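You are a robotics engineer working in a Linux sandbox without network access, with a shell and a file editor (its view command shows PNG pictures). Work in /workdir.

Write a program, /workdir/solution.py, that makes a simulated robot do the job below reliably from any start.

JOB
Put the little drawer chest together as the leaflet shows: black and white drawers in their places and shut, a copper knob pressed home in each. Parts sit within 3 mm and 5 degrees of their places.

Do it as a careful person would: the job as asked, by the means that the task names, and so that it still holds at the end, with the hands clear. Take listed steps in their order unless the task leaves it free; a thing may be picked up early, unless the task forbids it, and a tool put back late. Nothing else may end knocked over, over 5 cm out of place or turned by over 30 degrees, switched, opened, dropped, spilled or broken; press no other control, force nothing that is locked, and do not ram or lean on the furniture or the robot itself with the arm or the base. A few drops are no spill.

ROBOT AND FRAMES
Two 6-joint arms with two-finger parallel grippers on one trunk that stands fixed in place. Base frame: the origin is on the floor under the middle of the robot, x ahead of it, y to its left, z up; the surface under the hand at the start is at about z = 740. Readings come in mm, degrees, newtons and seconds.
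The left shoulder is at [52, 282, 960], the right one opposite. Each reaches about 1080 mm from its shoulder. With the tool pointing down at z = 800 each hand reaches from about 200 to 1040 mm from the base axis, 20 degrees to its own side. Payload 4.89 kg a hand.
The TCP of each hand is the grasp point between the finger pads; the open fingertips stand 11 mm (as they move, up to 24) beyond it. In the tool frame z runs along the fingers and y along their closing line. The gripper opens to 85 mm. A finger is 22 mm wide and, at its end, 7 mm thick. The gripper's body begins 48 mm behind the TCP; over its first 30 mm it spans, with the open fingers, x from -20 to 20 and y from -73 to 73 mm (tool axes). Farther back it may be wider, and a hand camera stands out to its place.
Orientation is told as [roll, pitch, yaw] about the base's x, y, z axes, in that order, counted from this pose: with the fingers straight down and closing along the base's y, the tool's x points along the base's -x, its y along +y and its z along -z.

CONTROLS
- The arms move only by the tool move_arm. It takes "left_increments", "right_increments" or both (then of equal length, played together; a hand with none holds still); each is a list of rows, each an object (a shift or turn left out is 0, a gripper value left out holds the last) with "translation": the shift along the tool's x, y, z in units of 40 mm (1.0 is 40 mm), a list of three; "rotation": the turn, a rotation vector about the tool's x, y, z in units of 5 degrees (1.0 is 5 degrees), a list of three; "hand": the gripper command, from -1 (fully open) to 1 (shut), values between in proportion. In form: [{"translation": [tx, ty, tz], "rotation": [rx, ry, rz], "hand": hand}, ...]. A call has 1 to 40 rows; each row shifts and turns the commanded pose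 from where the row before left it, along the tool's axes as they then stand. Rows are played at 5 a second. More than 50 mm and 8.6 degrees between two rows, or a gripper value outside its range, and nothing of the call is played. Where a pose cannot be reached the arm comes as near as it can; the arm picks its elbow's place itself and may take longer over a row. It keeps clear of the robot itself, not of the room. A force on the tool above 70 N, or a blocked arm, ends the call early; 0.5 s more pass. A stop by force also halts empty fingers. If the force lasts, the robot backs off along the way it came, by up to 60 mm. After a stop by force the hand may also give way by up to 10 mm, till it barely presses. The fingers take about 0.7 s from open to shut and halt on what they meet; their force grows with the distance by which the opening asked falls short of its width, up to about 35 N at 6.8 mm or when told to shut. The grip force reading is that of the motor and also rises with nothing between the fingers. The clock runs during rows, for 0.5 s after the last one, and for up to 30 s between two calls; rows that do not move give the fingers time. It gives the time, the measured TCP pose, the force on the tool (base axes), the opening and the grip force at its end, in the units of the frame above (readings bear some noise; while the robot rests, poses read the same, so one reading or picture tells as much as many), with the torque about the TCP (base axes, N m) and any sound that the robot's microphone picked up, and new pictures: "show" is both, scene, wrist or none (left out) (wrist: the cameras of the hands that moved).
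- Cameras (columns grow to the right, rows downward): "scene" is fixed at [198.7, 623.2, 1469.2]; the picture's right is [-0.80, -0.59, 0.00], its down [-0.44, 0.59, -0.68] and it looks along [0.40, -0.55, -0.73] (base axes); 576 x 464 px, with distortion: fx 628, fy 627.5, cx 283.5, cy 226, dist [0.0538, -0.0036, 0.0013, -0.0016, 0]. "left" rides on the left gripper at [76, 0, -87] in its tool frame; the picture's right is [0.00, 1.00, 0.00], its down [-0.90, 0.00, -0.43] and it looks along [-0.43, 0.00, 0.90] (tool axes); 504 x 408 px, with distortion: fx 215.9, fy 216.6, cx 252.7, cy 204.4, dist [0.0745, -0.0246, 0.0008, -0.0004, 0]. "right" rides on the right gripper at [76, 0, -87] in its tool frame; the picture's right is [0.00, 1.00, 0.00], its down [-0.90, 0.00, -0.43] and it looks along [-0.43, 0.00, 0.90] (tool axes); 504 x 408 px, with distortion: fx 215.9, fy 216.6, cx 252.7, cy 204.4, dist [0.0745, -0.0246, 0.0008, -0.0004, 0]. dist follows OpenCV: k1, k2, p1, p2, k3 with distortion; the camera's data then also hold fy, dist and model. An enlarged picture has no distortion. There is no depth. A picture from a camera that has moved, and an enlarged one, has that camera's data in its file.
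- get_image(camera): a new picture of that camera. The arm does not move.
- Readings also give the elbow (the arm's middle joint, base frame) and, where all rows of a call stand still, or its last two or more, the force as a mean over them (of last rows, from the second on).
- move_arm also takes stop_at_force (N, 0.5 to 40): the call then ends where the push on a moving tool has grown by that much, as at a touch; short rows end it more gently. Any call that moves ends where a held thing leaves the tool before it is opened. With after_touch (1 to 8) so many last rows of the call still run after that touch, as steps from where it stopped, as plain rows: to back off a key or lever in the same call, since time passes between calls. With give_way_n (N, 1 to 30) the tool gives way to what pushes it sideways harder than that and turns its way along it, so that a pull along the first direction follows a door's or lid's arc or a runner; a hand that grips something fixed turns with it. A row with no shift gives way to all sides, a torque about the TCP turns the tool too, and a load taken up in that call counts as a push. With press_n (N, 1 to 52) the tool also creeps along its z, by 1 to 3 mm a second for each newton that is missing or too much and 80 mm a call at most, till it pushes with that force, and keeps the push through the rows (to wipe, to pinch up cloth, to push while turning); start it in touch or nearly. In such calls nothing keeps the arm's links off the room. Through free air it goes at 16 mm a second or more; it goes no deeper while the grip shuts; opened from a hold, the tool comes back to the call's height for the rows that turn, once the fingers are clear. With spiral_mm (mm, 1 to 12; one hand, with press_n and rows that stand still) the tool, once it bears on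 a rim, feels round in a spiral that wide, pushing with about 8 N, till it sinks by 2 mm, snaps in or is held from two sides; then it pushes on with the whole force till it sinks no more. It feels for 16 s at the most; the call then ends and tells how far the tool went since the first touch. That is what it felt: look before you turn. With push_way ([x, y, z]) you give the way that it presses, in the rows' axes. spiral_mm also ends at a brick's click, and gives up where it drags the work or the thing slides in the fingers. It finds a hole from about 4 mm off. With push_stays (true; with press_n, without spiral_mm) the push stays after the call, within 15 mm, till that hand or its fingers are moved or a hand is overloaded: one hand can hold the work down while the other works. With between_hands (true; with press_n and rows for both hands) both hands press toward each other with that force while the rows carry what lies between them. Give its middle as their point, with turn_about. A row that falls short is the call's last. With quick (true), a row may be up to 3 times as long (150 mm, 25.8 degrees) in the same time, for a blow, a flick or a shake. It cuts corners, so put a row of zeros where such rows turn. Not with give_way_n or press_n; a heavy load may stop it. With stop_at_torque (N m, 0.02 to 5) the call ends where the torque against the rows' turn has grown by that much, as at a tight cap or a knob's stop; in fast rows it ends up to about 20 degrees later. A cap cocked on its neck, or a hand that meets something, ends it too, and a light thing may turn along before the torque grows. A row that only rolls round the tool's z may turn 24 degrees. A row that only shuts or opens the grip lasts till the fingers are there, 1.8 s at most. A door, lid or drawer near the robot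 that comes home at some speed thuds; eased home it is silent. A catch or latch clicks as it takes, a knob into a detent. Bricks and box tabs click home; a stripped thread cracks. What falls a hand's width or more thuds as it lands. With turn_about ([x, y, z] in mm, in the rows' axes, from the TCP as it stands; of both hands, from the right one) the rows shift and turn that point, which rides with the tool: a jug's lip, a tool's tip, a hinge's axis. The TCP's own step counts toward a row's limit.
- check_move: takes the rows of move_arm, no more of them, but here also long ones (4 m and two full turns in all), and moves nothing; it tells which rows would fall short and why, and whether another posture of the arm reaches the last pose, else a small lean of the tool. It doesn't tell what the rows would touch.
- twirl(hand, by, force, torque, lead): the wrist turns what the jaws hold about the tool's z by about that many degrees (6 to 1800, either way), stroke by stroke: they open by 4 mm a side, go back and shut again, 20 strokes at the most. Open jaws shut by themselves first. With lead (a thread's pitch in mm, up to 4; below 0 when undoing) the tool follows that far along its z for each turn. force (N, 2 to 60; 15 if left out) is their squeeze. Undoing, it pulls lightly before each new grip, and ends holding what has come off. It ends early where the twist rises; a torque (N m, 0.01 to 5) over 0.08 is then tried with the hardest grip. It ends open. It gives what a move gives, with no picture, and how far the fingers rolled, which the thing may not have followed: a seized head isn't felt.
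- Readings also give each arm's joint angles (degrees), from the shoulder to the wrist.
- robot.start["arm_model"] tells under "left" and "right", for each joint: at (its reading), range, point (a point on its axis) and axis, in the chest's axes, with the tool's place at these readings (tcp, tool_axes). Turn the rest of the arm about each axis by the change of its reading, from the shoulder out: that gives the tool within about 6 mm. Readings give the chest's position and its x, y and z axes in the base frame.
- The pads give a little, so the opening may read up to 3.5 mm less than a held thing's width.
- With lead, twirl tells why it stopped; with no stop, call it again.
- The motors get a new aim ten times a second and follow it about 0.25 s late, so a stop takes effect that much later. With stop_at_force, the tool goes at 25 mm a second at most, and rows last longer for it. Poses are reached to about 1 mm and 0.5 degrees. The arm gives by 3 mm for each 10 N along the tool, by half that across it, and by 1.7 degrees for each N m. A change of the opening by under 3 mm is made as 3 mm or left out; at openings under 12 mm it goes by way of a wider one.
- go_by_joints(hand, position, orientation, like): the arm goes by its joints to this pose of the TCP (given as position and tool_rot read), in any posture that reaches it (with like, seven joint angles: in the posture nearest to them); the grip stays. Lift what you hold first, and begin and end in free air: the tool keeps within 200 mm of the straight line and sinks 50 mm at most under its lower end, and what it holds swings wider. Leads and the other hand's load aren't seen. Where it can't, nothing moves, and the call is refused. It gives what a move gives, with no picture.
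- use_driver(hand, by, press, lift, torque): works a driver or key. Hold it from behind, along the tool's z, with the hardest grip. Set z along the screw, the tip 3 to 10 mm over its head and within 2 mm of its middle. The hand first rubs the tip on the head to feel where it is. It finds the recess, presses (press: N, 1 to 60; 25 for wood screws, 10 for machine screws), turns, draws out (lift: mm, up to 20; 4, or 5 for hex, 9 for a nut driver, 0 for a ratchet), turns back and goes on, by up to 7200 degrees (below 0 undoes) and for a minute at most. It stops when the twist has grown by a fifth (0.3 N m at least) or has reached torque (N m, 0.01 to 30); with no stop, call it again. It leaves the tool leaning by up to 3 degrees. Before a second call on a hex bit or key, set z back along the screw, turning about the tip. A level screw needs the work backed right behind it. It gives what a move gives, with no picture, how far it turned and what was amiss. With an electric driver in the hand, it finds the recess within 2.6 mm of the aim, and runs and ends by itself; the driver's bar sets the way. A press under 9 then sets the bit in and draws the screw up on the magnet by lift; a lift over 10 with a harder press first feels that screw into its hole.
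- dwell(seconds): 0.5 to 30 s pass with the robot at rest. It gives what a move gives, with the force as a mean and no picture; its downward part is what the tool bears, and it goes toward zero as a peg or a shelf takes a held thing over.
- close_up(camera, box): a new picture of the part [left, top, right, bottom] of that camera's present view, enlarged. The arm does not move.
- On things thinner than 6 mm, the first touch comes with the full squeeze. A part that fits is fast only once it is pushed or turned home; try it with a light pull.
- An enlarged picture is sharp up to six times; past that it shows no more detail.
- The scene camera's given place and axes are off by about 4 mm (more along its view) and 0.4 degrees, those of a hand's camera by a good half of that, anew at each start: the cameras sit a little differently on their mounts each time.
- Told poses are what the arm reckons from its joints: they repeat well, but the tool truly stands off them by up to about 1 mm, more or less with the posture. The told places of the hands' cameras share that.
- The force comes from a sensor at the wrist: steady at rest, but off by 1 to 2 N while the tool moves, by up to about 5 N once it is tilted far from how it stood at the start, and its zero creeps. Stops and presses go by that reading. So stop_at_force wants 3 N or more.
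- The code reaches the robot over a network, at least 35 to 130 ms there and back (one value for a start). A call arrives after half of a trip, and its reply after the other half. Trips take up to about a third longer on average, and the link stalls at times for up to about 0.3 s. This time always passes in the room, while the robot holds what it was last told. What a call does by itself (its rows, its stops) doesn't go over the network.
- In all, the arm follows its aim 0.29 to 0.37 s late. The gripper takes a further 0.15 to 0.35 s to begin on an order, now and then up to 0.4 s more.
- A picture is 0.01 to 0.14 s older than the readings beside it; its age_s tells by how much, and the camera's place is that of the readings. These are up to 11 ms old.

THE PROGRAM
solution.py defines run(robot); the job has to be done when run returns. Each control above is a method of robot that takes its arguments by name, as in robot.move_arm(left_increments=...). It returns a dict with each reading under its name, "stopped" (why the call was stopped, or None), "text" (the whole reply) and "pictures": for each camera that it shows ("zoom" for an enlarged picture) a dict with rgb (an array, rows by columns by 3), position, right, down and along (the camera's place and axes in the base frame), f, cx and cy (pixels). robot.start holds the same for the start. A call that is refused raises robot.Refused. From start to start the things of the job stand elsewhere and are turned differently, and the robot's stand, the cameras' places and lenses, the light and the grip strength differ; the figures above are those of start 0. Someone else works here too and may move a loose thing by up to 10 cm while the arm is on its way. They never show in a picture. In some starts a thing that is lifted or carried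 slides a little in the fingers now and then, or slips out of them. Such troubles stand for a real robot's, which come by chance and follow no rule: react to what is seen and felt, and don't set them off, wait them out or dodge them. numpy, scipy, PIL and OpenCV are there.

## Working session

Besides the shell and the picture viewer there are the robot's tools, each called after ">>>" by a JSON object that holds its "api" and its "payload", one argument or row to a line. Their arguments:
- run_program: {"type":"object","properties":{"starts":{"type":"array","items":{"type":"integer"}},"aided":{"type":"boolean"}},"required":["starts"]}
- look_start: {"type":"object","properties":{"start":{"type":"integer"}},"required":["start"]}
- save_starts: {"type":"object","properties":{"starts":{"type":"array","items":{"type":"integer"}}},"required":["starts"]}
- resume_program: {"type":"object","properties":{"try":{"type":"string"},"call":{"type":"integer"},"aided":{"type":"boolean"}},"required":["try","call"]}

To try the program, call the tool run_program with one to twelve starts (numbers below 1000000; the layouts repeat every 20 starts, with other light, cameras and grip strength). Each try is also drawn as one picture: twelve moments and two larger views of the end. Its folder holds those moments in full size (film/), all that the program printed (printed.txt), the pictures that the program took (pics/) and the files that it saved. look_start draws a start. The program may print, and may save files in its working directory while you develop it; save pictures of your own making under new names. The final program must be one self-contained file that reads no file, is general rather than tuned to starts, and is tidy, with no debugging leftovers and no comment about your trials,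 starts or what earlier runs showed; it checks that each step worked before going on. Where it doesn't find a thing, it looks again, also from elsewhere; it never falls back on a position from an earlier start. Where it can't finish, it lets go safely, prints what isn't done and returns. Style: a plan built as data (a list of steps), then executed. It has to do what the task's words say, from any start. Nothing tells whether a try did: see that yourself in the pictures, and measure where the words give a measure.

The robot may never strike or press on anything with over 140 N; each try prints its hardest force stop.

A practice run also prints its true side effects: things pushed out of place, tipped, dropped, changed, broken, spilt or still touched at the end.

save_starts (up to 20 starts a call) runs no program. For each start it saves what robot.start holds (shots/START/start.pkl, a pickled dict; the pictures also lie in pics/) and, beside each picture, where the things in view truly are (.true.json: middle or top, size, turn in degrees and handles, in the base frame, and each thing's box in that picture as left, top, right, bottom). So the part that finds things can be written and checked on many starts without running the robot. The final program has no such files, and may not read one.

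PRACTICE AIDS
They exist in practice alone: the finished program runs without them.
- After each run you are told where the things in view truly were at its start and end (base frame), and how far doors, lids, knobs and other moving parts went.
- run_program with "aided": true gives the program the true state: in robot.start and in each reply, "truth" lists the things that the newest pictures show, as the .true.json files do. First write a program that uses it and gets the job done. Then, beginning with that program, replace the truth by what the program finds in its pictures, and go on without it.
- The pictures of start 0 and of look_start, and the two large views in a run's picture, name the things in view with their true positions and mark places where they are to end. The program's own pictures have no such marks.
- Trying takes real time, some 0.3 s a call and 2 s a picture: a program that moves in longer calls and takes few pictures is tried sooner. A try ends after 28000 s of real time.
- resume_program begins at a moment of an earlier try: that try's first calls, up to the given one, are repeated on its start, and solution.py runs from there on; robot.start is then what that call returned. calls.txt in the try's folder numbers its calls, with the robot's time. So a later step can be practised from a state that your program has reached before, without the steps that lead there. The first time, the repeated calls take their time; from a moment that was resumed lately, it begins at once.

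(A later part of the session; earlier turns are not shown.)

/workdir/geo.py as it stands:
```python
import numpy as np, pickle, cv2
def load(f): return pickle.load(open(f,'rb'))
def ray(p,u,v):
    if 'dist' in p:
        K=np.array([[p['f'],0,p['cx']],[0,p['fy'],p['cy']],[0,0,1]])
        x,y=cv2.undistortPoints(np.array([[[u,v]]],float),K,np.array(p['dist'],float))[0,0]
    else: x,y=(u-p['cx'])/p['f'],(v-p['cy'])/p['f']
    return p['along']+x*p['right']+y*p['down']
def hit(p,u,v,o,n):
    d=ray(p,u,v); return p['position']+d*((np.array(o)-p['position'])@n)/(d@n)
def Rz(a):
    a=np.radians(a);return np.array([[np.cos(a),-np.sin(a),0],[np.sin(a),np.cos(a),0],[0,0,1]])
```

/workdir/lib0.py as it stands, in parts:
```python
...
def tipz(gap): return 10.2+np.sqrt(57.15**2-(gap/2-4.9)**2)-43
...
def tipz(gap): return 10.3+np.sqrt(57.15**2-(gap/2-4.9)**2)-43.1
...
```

View /workdir/v/m.png

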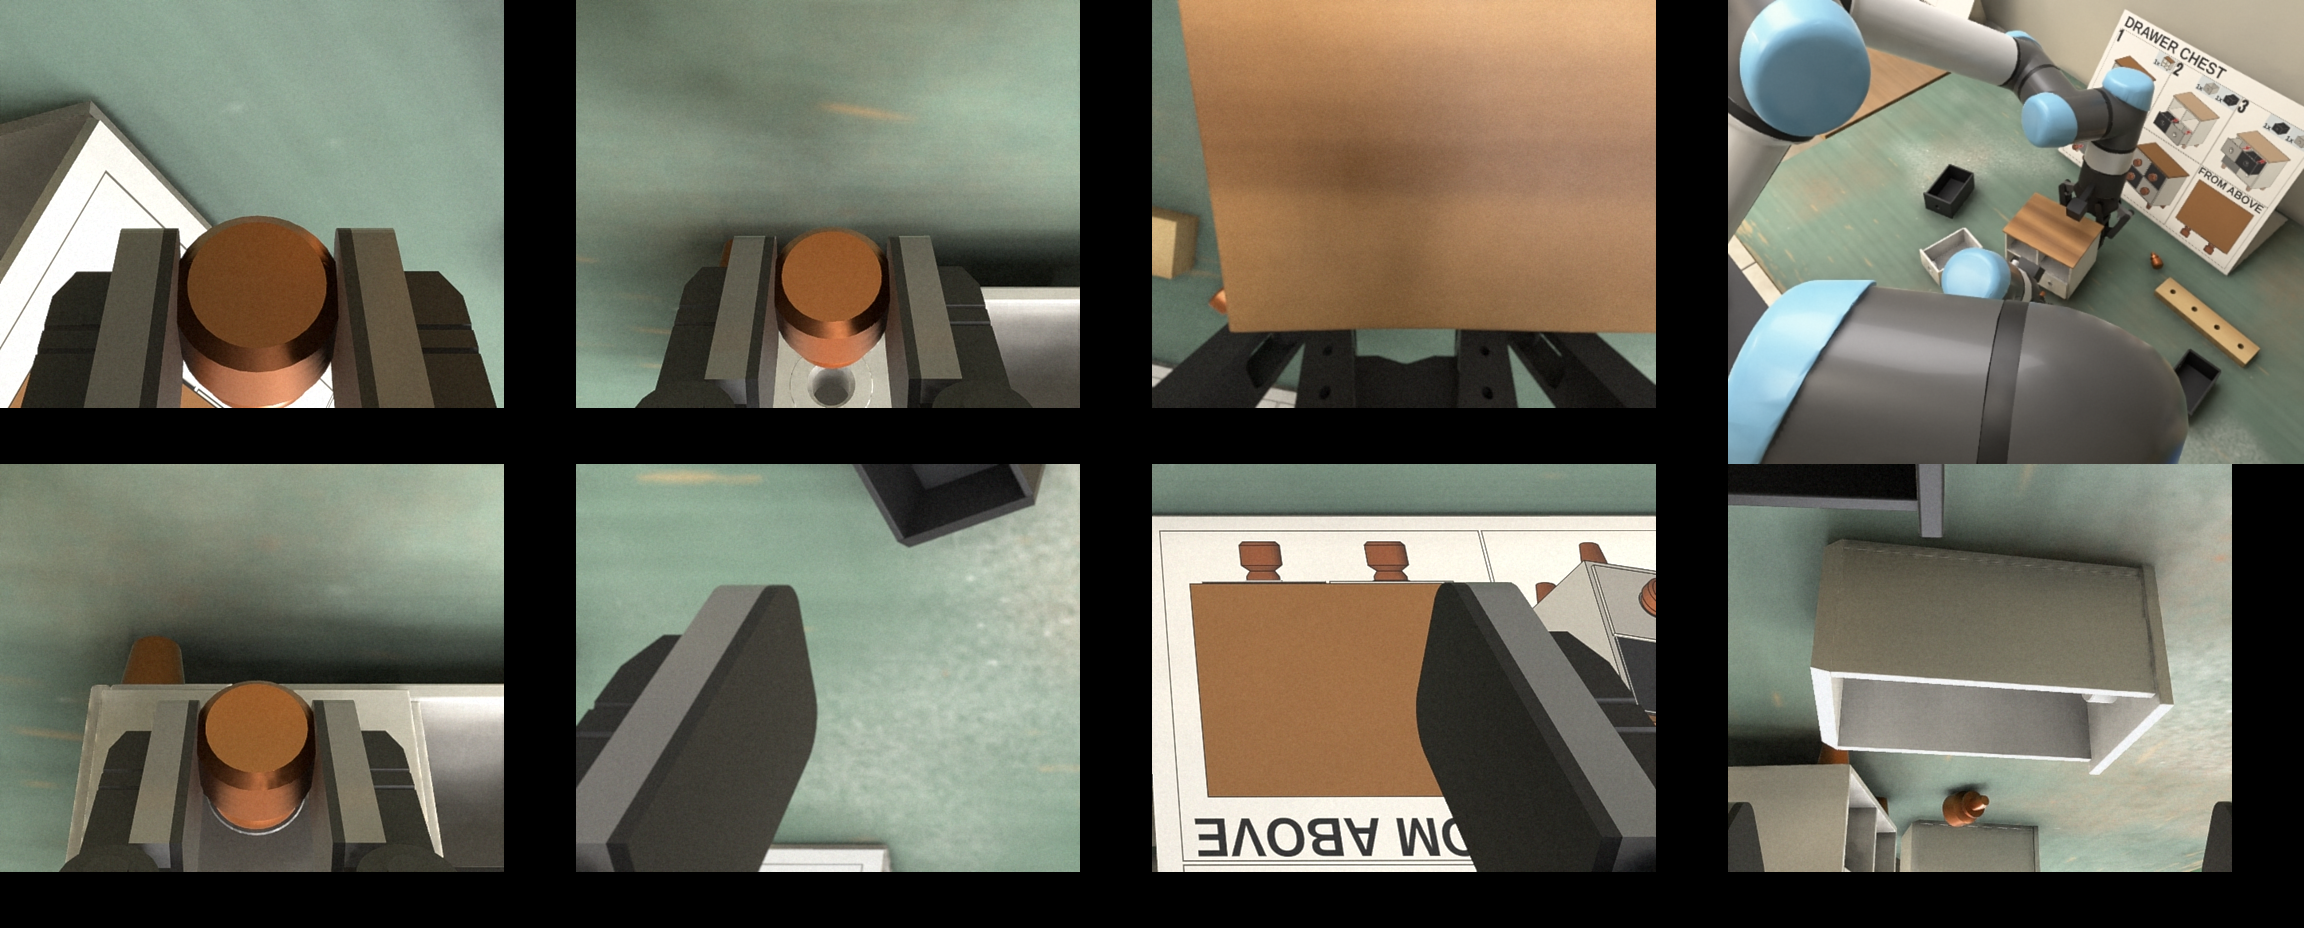

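```bash
mkdir -p /workdir/src; cd /workdir
cat > calib.py <<'E'
import numpy as np, cv2, pickle
from scipy.spatial.transform import Rotation as Rot
from geo import load, Rz
np.set_printoptions(precision=2,suppress=True,linewidth=170)
def cam(p,m):
    R=np.column_stack([p['right'],p['down'],p['along']])
    return p['position']+R@m[:3], R@Rot.from_rotvec(np.radians(m[3:6])).as_matrix()
def proj(p,m,P):
    o,R=cam(p,m); d=(P-o)@R
    return np.column_stack([p['cx']+p['f']*d[:,0]/d[:,2],p['cy']+p.get('fy',p['f'])*d[:,1]/d[:,2]])
def hidden(P,o,boxes):
    d=o-P; d=np.where(abs(d)<1e-9,1e-9,d); out=np.zeros(len(P),bool)
    for b in boxes:
        b=np.array(b,float).reshape(3,2); a=(b[:,0]+.35-P)/d; c=(b[:,1]-.35-P)/d
        t0=np.minimum(a,c).max(1); t1=np.maximum(a,c).min(1); out|=(t1>np.maximum(t0,0))&(t0<1)
    return out
def samples(E,n=14):
    E=np.array(E,float); s=(np.arange(n)+1.5)/(n+2)
    P=E[:,None,0]+s[None,:,None]*(E[:,None,1]-E[:,None,0]); T=np.repeat((E[:,1]-E[:,0])[:,None],n,1)
    T=T/np.linalg.norm(T,axis=2,keepdims=True)
    return P.reshape(-1,3),T.reshape(-1,3)
def peaks(p,u,n,r):
    img=cv2.GaussianBlur(p['rgb'].astype('f4'),(0,0),.7)
    s=np.arange(-r-1,r+1.01,.5); t=np.column_stack([-n[:,1],n[:,0]])
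    pr=0
    for k in (-2,0,2):
        q=(u[:,None]+s[None,:,None]*n[:,None]+k*t[:,None]).astype('f4'); pr=pr+cv2.remap(img,q[...,0],q[...,1],cv2.INTER_LINEAR,borderMode=cv2.BORDER_REPLICATE)/3
    g=np.linalg.norm(pr[:,2:]-pr[:,:-2],axis=2); s=s[1:-1]
    pk=(g[:,1:-1]>=g[:,2:])&(g[:,1:-1]>g[:,:-2])&(g[:,1:-1]>5)
    sc=np.where(pk,np.sqrt(g[:,1:-1])*np.exp(-(s[1:-1]/r)**2),0); i=sc.argmax(1)+1; k=np.arange(len(u))
    a,b,c=g[k,i-1],g[k,i],g[k,i+1]
    return s[i]+.25*(a-c)/np.minimum(a-2*b+c,-1e-6), sc.max(1)>0
def bundle(pics,model,q,sig,radii,name=None):
    """model(q,k)-> edges, boxes, (R,t), mount"""
    keys=[k for k in q if k in sig]; q0=dict(q)
    for r in radii:
        A=[];B=[];draw=[]
        for k,p in enumerate(pics):
            def uv(q,dt=0):
                E,bx,(R,t),m=model(q,k); P,T=E if isinstance(E,tuple) else samples(E); return proj(p,m,(P+dt*T)@R.T+t)
            E,bx,(R,t),m=model(q,k); P,T=E if isinstance(E,tuple) else samples(E)
            o=R.T@(cam(p,m)[0]-t)
            vis=~(bx(P,o) if callable(bx) else hidden(P,o,bx))
            u=uv(q); d=uv(q,.1)-u; n=np.column_stack([-d[:,1],d[:,0]]); n/=np.linalg.norm(n,axis=1,keepdims=True)
            H,W=p['rgb'].shape[:2]; vis&=(u[:,0]>5)&(u[:,0]<W-5)&(u[:,1]>5)&(u[:,1]<H-5)
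            off,ok=peaks(p,u,n,r); ok&=vis
            J=np.column_stack([((uv({**q,kk:q[kk]+.01})-u)*n).sum(1)/.01 for kk in keys])
            A.append(J[ok]);B.append(off[ok]); draw.append((u,vis,ok,off))
        A=np.vstack(A);B=np.concatenate(B); dq=np.zeros(len(keys))
        Pr=np.diag([1/sig[k]**2 for k in keys]); e=np.array([q0[k]-q[k] for k in keys])
        for it in range(8):
            w=1/(1+((B-A@dq)/max(.6,r/4))**2)/1.5**2
            Hs=A.T@(A*w[:,None])+Pr; dq=np.linalg.solve(Hs,A.T@(w*B)+Pr@e)
        for k,d in zip(keys,dq): q[k]+=d
    sd=np.sqrt(np.diag(np.linalg.inv(Hs)))
    print('median res',np.median(abs(B)).round(2),len(B)); print(', '.join(f'{k}={q[k]:.2f}±{s:.2f}' for k,s in zip(keys,sd)))
    if name:
        ims=[]
        for p,(u,vis,ok,off) in zip(pics,draw):
            im=p['rgb'][:,:,::-1].copy()
            for a,v,o,f in zip(u,vis,ok,off):
                if v: cv2.circle(im,(int(a[0]*16),int(a[1]*16)),20,(0,255,0) if o and abs(f)<1 else (0,0,255),-1,cv2.LINE_AA,4)
            ims.append(im)
        while len(ims)%3: ims.append(ims[0]*0)
        cv2.imwrite(name,np.vstack([np.hstack(ims[i:i+3]) for i in range(0,len(ims),3)]))
    return q
def boxedges(b):
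    x,y,z=np.array(b,float).reshape(3,2); E=[]
    for i in (0,1):
        for j in (0,1): E+=[[(x[0],y[i],z[j]),(x[1],y[i],z[j])],[(x[i],y[0],z[j]),(x[i],y[1],z[j])],[(x[i],y[j],z[0]),(x[i],y[j],z[1])]]
    return E
def loop(*P): return [[P[i],P[(i+1)%len(P)]] for i in range(len(P))]
M=lambda q,s='':np.array([q[s+k] for k in ('mx','my','mz','ma','mb','mc')])
MQ=dict(mx=0,my=0,mz=0,ma=0,mb=0,mc=0); MS=dict(mx=2,my=2,mz=2,ma=.2,mb=.2,mc=.2)
E
cat > cal1.py <<'E'
from calib import *
pics=[load(f'runs/006_start12/cz{k}.pkl') for k in range(7)]
def model(q,k):
    g=type('o',(),q)
    top=(-g.td,g.td,-g.tw,g.tw,g.tz,g.th); E=boxedges(top); B=[top]
    E+=[e for e in boxedges((g.xf,g.xb,-g.wo,g.wo,g.z0,g.tz)) if not (e[0][2]==g.tz and e[1][2]==g.tz)]
    for s in (1,-1):
        for a,b in ((g.z1,g.z2),(g.z3,g.z4)):
            E+=loop((g.xf,s*g.wd,a),(g.xf,s*g.wi,a),(g.xf,s*g.wi,b),(g.xf,s*g.wd,b))
    B+=[(g.xf,g.xb,-g.wo,g.wo,g.z0,g.tz)]
    o=np.array([q.get(f'ex{k}',0),q.get(f'ey{k}',0),q.get(f'ez{k}',0)])
    return E,B,(Rz(g.yaw),np.array([g.x,g.y,740])+o),M(q)
q=dict(MQ,x=542,y=57,yaw=1,td=50.5,tw=67,tz=112,th=116,xf=-45,xb=47,wo=64,wi=60.3,wd=1.8,z0=16,z1=19.5,z2=61.5,z3=65,z4=107.5)
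q=bundle(pics,model,q,dict(MS,x=1,y=1,yaw=1),[12,9,7,5,5,4])
sig=dict(MS,x=1,y=1,yaw=1,**{k:3 for k in 'td tw tz xf xb wo wi wd z0 z1 z2 z3 z4'.split()},th=.3)
q=bundle(pics,model,q,sig,[6,5,4,4,3,3])
for k in range(7):
    for a in 'xyz': q[f'e{a}{k}']=0; sig[f'e{a}{k}']=.3
q=bundle(pics,model,q,sig,[4,3,3,2.5,2.5],'v/m.png')
E
python cal1.py
```

```text
median res 0.79 1894
mx=1.42±0.27, my=-2.67±0.15, mz=6.67±0.10, ma=-0.37±0.04, mb=-0.11±0.06, mc=0.19±0.04, x=539.55±0.05, y=58.62±0.07, yaw=1.10±0.07
median res 0.31 2028
mx=-0.55±0.24, my=-2.30±0.20, mz=5.81±0.45, ma=-0.22±0.04, mb=0.18±0.06, mc=0.02±0.03, x=541.73±0.06, y=57.93±0.06, yaw=1.52±0.06, td=50.30±0.11, tw=66.63±0.12, tz=111.44±0.20, th=115.30±0.19, xf=-47.80±0.13, xb=48.44±0.20, wo=63.54±0.12, wi=60.09±0.11, wd=2.01±0.05, z0=15.91±0.12, z1=19.12±0.11, z2=61.87±0.14, z3=64.98±0.14, z4=107.75±0.19
median res 0.26 2014
mx=-0.27±0.42, my=-2.47±0.31, mz=6.21±0.77, ma=-0.27±0.06, mb=0.10±0.10, mc=0.04±0.05, x=541.65±0.17, y=57.88±0.16, yaw=1.48±0.09, td=50.23±0.18, tw=66.49±0.21, tz=111.35±0.28, th=115.22±0.26, xf=-47.50±0.19, xb=48.29±0.25, wo=63.60±0.20, wi=60.06±0.19, wd=2.02±0.05, z0=15.97±0.29, z1=19.16±0.28, z2=61.84±0.24, z3=64.95±0.24, z4=107.68±0.27, ex0=-0.18±0.20, ey0=0.01±0.15, ez0=0.13±0.15, ex1=-0.16±0.20, ey1=0.17±0.15, ez1=-0.00±0.17, ex2=-0.02±0.20, ey2=-0.30±0.21, ez2=-0.10±0.15, ex3=0.00±0.19, ey3=0.09±0.20, ez3=0.00±0.15, ex4=0.15±0.23, ey4=0.03±0.16, ez4=0.01±0.23, ex5=0.07±0.20, ey5=0.10±0.20, ez5=-0.09±0.23, ex6=0.13±0.24, ey6=-0.11±0.24, ez6=-0.04±0.23
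```

View /workdir/v/m.png

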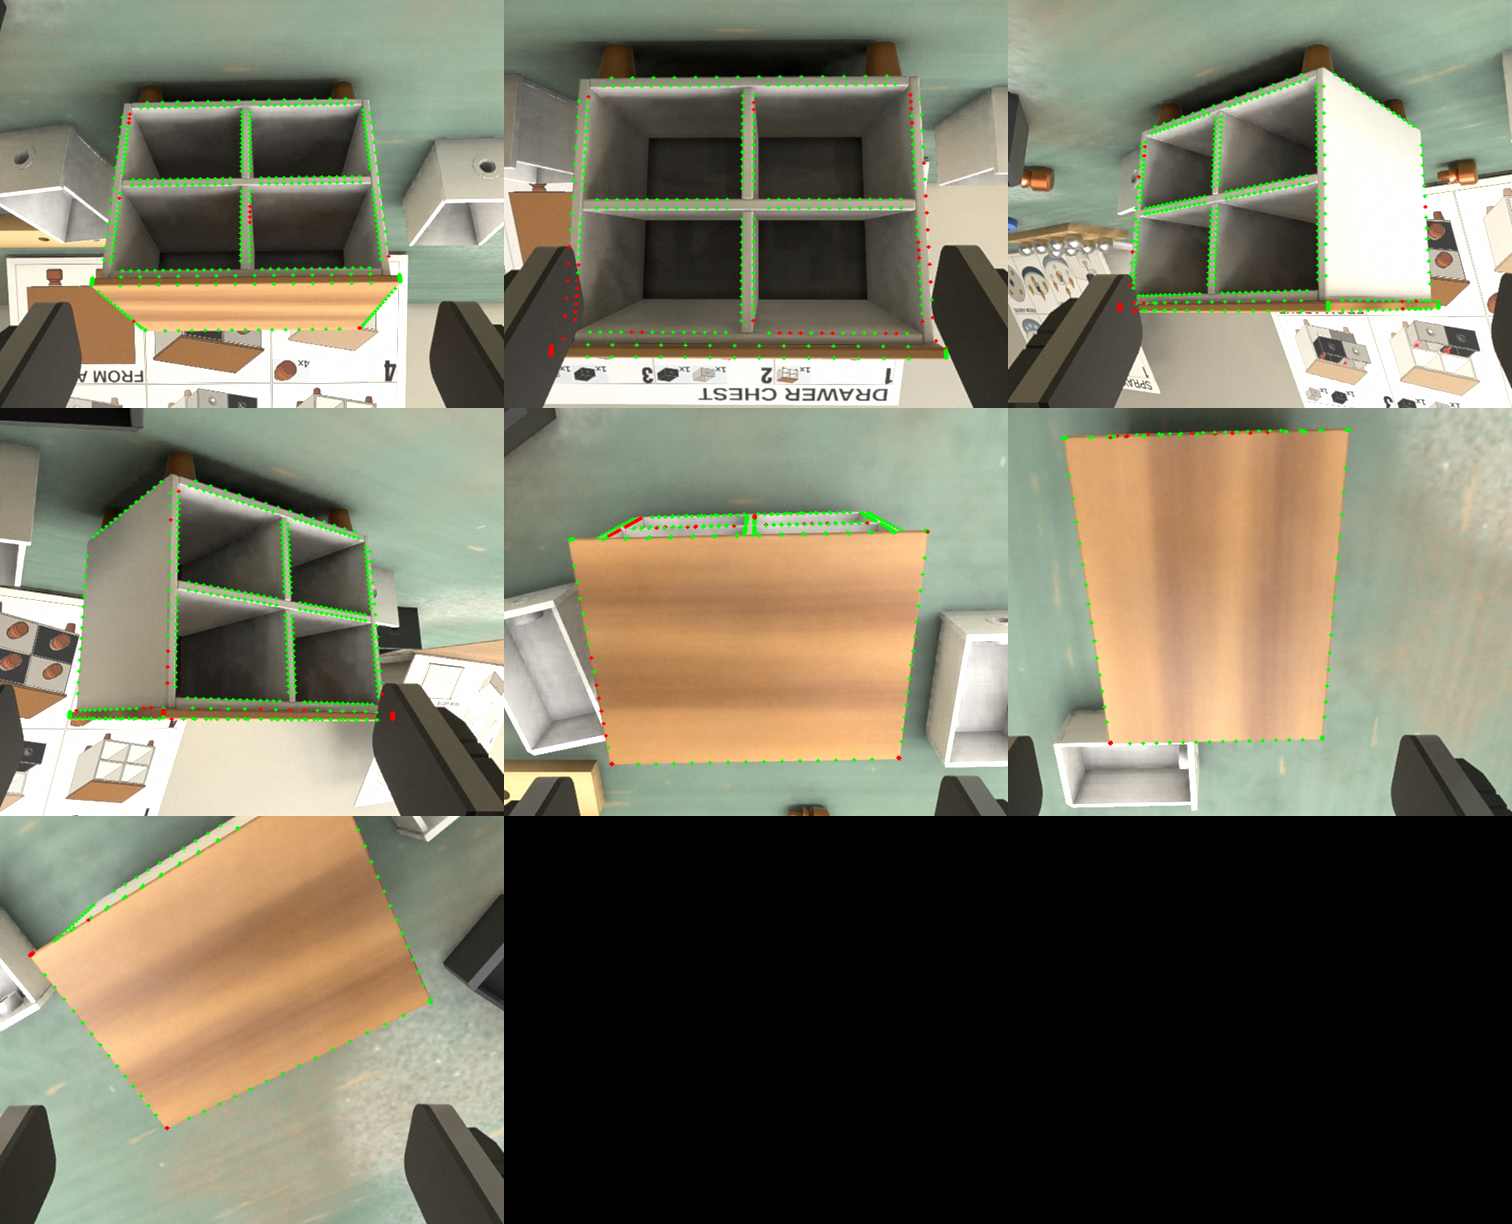

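```bash
cd /workdir; cat > cal2.py <<'E'
from calib import *
pics=[load(f'runs/009_start19/dz{k}.pkl') for k in range(5)]
def circ(x,z,r,n=10):
    a=np.linspace(0,2*np.pi,n+1); P=np.column_stack([0*a+x,r*np.cos(a),z+r*np.sin(a)]); return P
def model(q,k):
    g=type('o',(),q)
    pl=(g.xf,g.xp,-g.pw,g.pw,g.pz,g.ph); E=boxedges(pl); 
    xc=g.xb-g.ch
    for s in (1,-1):
        E+=[[(g.xp,s*g.w,z),(xc,s*g.w,z)] for z in (g.z0,g.h)]+[[(xc,s*g.w,g.z0),(xc,s*g.w,g.h)],[(g.xb,s*(g.w-g.ch),g.z0),(g.xb,s*(g.w-g.ch),g.h)],[(g.xp,s*g.wi,g.h),(g.xi,s*g.wi,g.h)]]
    E+=[[(g.xb,-g.w+g.ch,z),(g.xb,g.w-g.ch,z)] for z in (g.z0,g.h)]+[[(g.xi,-g.wi,g.h),(g.xi,g.wi,g.h)]]
    B=[pl,(g.xp,xc,-g.w,g.w,g.z0,g.h),(g.xp,g.xb,-g.w+g.ch,g.w-g.ch,g.z0,g.h)]
    P,T=samples(E); a=np.linspace(0,2*np.pi,24,endpoint=False)
    for r in (g.r1,g.r2):
        P=np.vstack([P,np.column_stack([0*a+g.xf,r*np.cos(a),g.hz+r*np.sin(a)])]); T=np.vstack([T,np.column_stack([0*a,-np.sin(a),np.cos(a)])])
    o=np.array([q.get(f'ex{k}',0),q.get(f'ey{k}',0),q.get(f'ez{k}',0)])
    return (P,T),B,(Rz(g.yaw),np.array([g.x,g.y,740])+o),M(q)
q=dict(MQ,x=497,y=-90,yaw=0,xf=-47,xp=-43.5,pw=30,pz=0,ph=44.5,xb=46,xi=43,ch=2,w=28,wi=25.3,h=40,z0=0,hz=20.5,r1=5,r2=9)
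q=bundle(pics,model,q,dict(MS,mz=4,x=1,y=1,yaw=1),[16,12,9,7,5,5,4])
sig=dict(MS,mz=4,x=1,y=1,yaw=1,**{k:2 for k in 'xp pw ph xb xi ch w wi h hz r1 r2'.split()},pz=.3,z0=.3)
q=bundle(pics,model,q,sig,[8,6,5,4,4,3,3])
for k in range(7):
    for a in 'xyz': q[f'e{a}{k}']=0; sig[f'e{a}{k}']=.2
q=bundle(pics,model,q,sig,[4,3,3,2.5,2.5],'v/m.png')
E
python cal2.py | cut -c1-520
```

```text
median res 0.71 1249
mx=0.21±0.43, my=0.29±0.17, mz=-2.77±0.10, ma=-0.10±0.05, mb=-0.01±0.13, mc=0.25±0.12, x=497.22±0.03, y=-88.71±0.04, yaw=-0.07±0.17
median res 0.31 1217
mx=0.06±0.42, my=-0.35±0.23, mz=-0.71±1.54, ma=-0.13±0.06, mb=0.05±0.13, mc=0.14±0.12, x=497.55±0.36, y=-88.79±0.03, yaw=-0.07±0.17, xp=-43.19±0.06, pw=29.73±0.23, pz=-0.22±0.19, ph=43.51±0.24, xb=44.94±0.71, xi=41.46±0.69, ch=2.53±0.16, w=28.10±0.22, wi=25.14±0.20, h=39.63±0.21, z0=-0.35±0.19, hz=19.56±0.17, r1=5.10±0.10, r2=8.70±0.14
median res 0.2 1198
mx=-0.07±0.44, my=-0.52±0.35, mz=-0.46±1.93, ma=-0.17±0.06, mb=0.07±0.13, mc=0.14±0.12, x=497.60±0.42, y=-88.88±0.13, yaw=-0.08±0.17, xp=-43.18±0.07, pw=29.71±0.28, pz=-0.21±0.22, ph=43.42±0.42, xb=44.82±0.85, xi=41.39±0.82, ch=3.17±0.16, w=28.09±0.26, wi=25.16±0.24, h=39.55±0.39, z0=-0.40±0.22, hz=19.71±0.29, r1=5.07±0.11, r2=8.69±0.15, ex0=0.01±0.13, ey0=0.17±0.11, ez0=0.04±0.15, ex1=0.08±0.13, ey1=0.01±0.14, ez1=0.08±0.13, ex2=0.01±0.16, ey2=-0.11±0.15, ez2=-0.14±0.13, ex3=0.02±0.16, ey3=-0.04±0.17, ez3=0.06±0.1
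```

View /workdir/v/m.png

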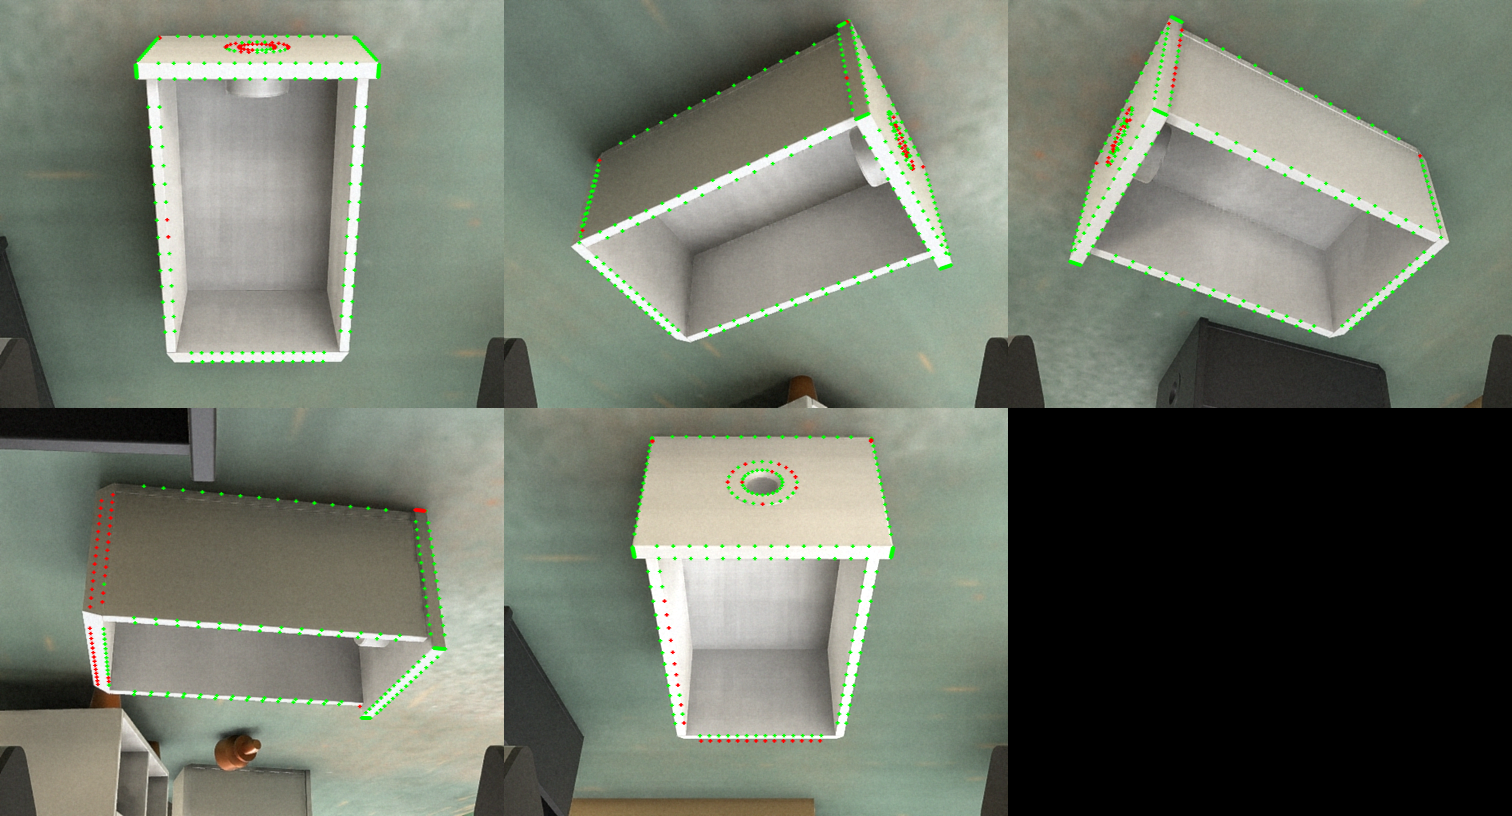

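```bash
cd /workdir; python - <<'E'
import cv2,numpy as np
def c(f,x0,y0,x1,y1,s): return cv2.resize(cv2.imread(f)[y0:y1,x0:x1],None,fx=s,fy=s,interpolation=cv2.INTER_CUBIC)
D='runs/009_start19/'
a=c(D+'dz3.png',70,65,170,295,3); b=c(D+'dz1.png',55,140,215,370,3); d=c(D+'dz2.png',300,130,460,360,3)
cv2.imwrite('v/m.png',np.hstack([a,b,d]))
E
cat > cal2.py <<'E'
from calib import *
pics=[load(f'runs/009_start19/dz{k}.pkl') for k in range(5)]
def model(q,k):
    g=type('o',(),q)
    pl=(g.xf,g.xp,-g.pw,g.pw,g.pz,g.ph); E=boxedges(pl); 
    xc=g.xc
    for s in (1,-1):
        E+=[[(g.xp,s*g.w,z),(xc,s*g.w,z)] for z in (g.z0,g.h)]+[[(xc,s*g.w,g.z0),(xc,s*g.w,g.h)],[(g.xb,s*(g.w-g.ch),g.z0+g.cb),(g.xb,s*(g.w-g.ch),g.h-g.ct)],[(g.xp,s*g.wi,g.h),(g.xi,s*g.wi,g.h)]]
    E+=[[(g.xb,-g.w+g.ch,z),(g.xb,g.w-g.ch,z)] for z in (g.z0+g.cb,g.h-g.ct)]+[[(g.xi,-g.wi,g.h),(g.xi,g.wi,g.h)]]
    B=[pl,(g.xp,xc,-g.w,g.w,g.z0,g.h),(g.xp,g.xb,-g.w+g.ch,g.w-g.ch,g.z0+g.cb,g.h-g.ct)]
    P,T=samples(E); a=np.linspace(0,2*np.pi,24,endpoint=False)
    for r in (g.r1,g.r2):
        P=np.vstack([P,np.column_stack([0*a+g.xf,r*np.cos(a),g.hz+r*np.sin(a)])]); T=np.vstack([T,np.column_stack([0*a,-np.sin(a),np.cos(a)])])
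    o=np.array([q.get(f'ex{k}',0),q.get(f'ey{k}',0),q.get(f'ez{k}',0)])
    return (P,T),B,(Rz(g.yaw),np.array([g.x,g.y,740])+o),M(q)
q=dict(MQ,x=497.5,y=-89,yaw=0,xf=-47,xp=-43.2,pw=30,pz=0,ph=44,xb=47,xi=42,xc=42,ch=2,ct=2,cb=2,w=28.2,wi=25.3,h=40,z0=0,hz=20,r1=5,r2=8.7)
q=bundle(pics,model,q,dict(MS,mz=4,x=1,y=1,yaw=1),[12,9,7,5,5,4])
sig=dict(MS,mz=4,x=1,y=1,yaw=1,**{k:2 for k in 'xp pw ph xb xi xc ch ct cb wi h hz r1 r2'.split()},w=.05,pz=.3,z0=.3)
q=bundle(pics,model,q,sig,[8,6,5,4,4,3,3,3])
E
python cal2.py | cut -c1-520
```

```text
median res 0.38 1259
mx=-0.34±0.42, my=-0.02±0.15, mz=-1.94±0.08, ma=-0.12±0.05, mb=0.17±0.12, mc=0.10±0.11, x=497.34±0.03, y=-88.82±0.03, yaw=0.01±0.16
median res 0.27 1236
mx=-0.50±0.42, my=-0.34±0.22, mz=-1.33±0.47, ma=-0.15±0.06, mb=0.22±0.13, mc=0.02±0.12, x=497.41±0.11, y=-88.81±0.03, yaw=0.10±0.17, xp=-43.17±0.06, pw=29.83±0.07, pz=-0.16±0.16, ph=43.61±0.14, xb=46.87±0.24, xi=41.72±0.22, xc=42.03±0.28, ch=2.12±0.16, ct=1.98±0.15, cb=2.00±2.00, w=28.19±0.05, wi=25.22±0.08, h=39.74±0.13, z0=-0.33±0.16, hz=19.58±0.17, r1=5.10±0.10, r2=8.72±0.13
```

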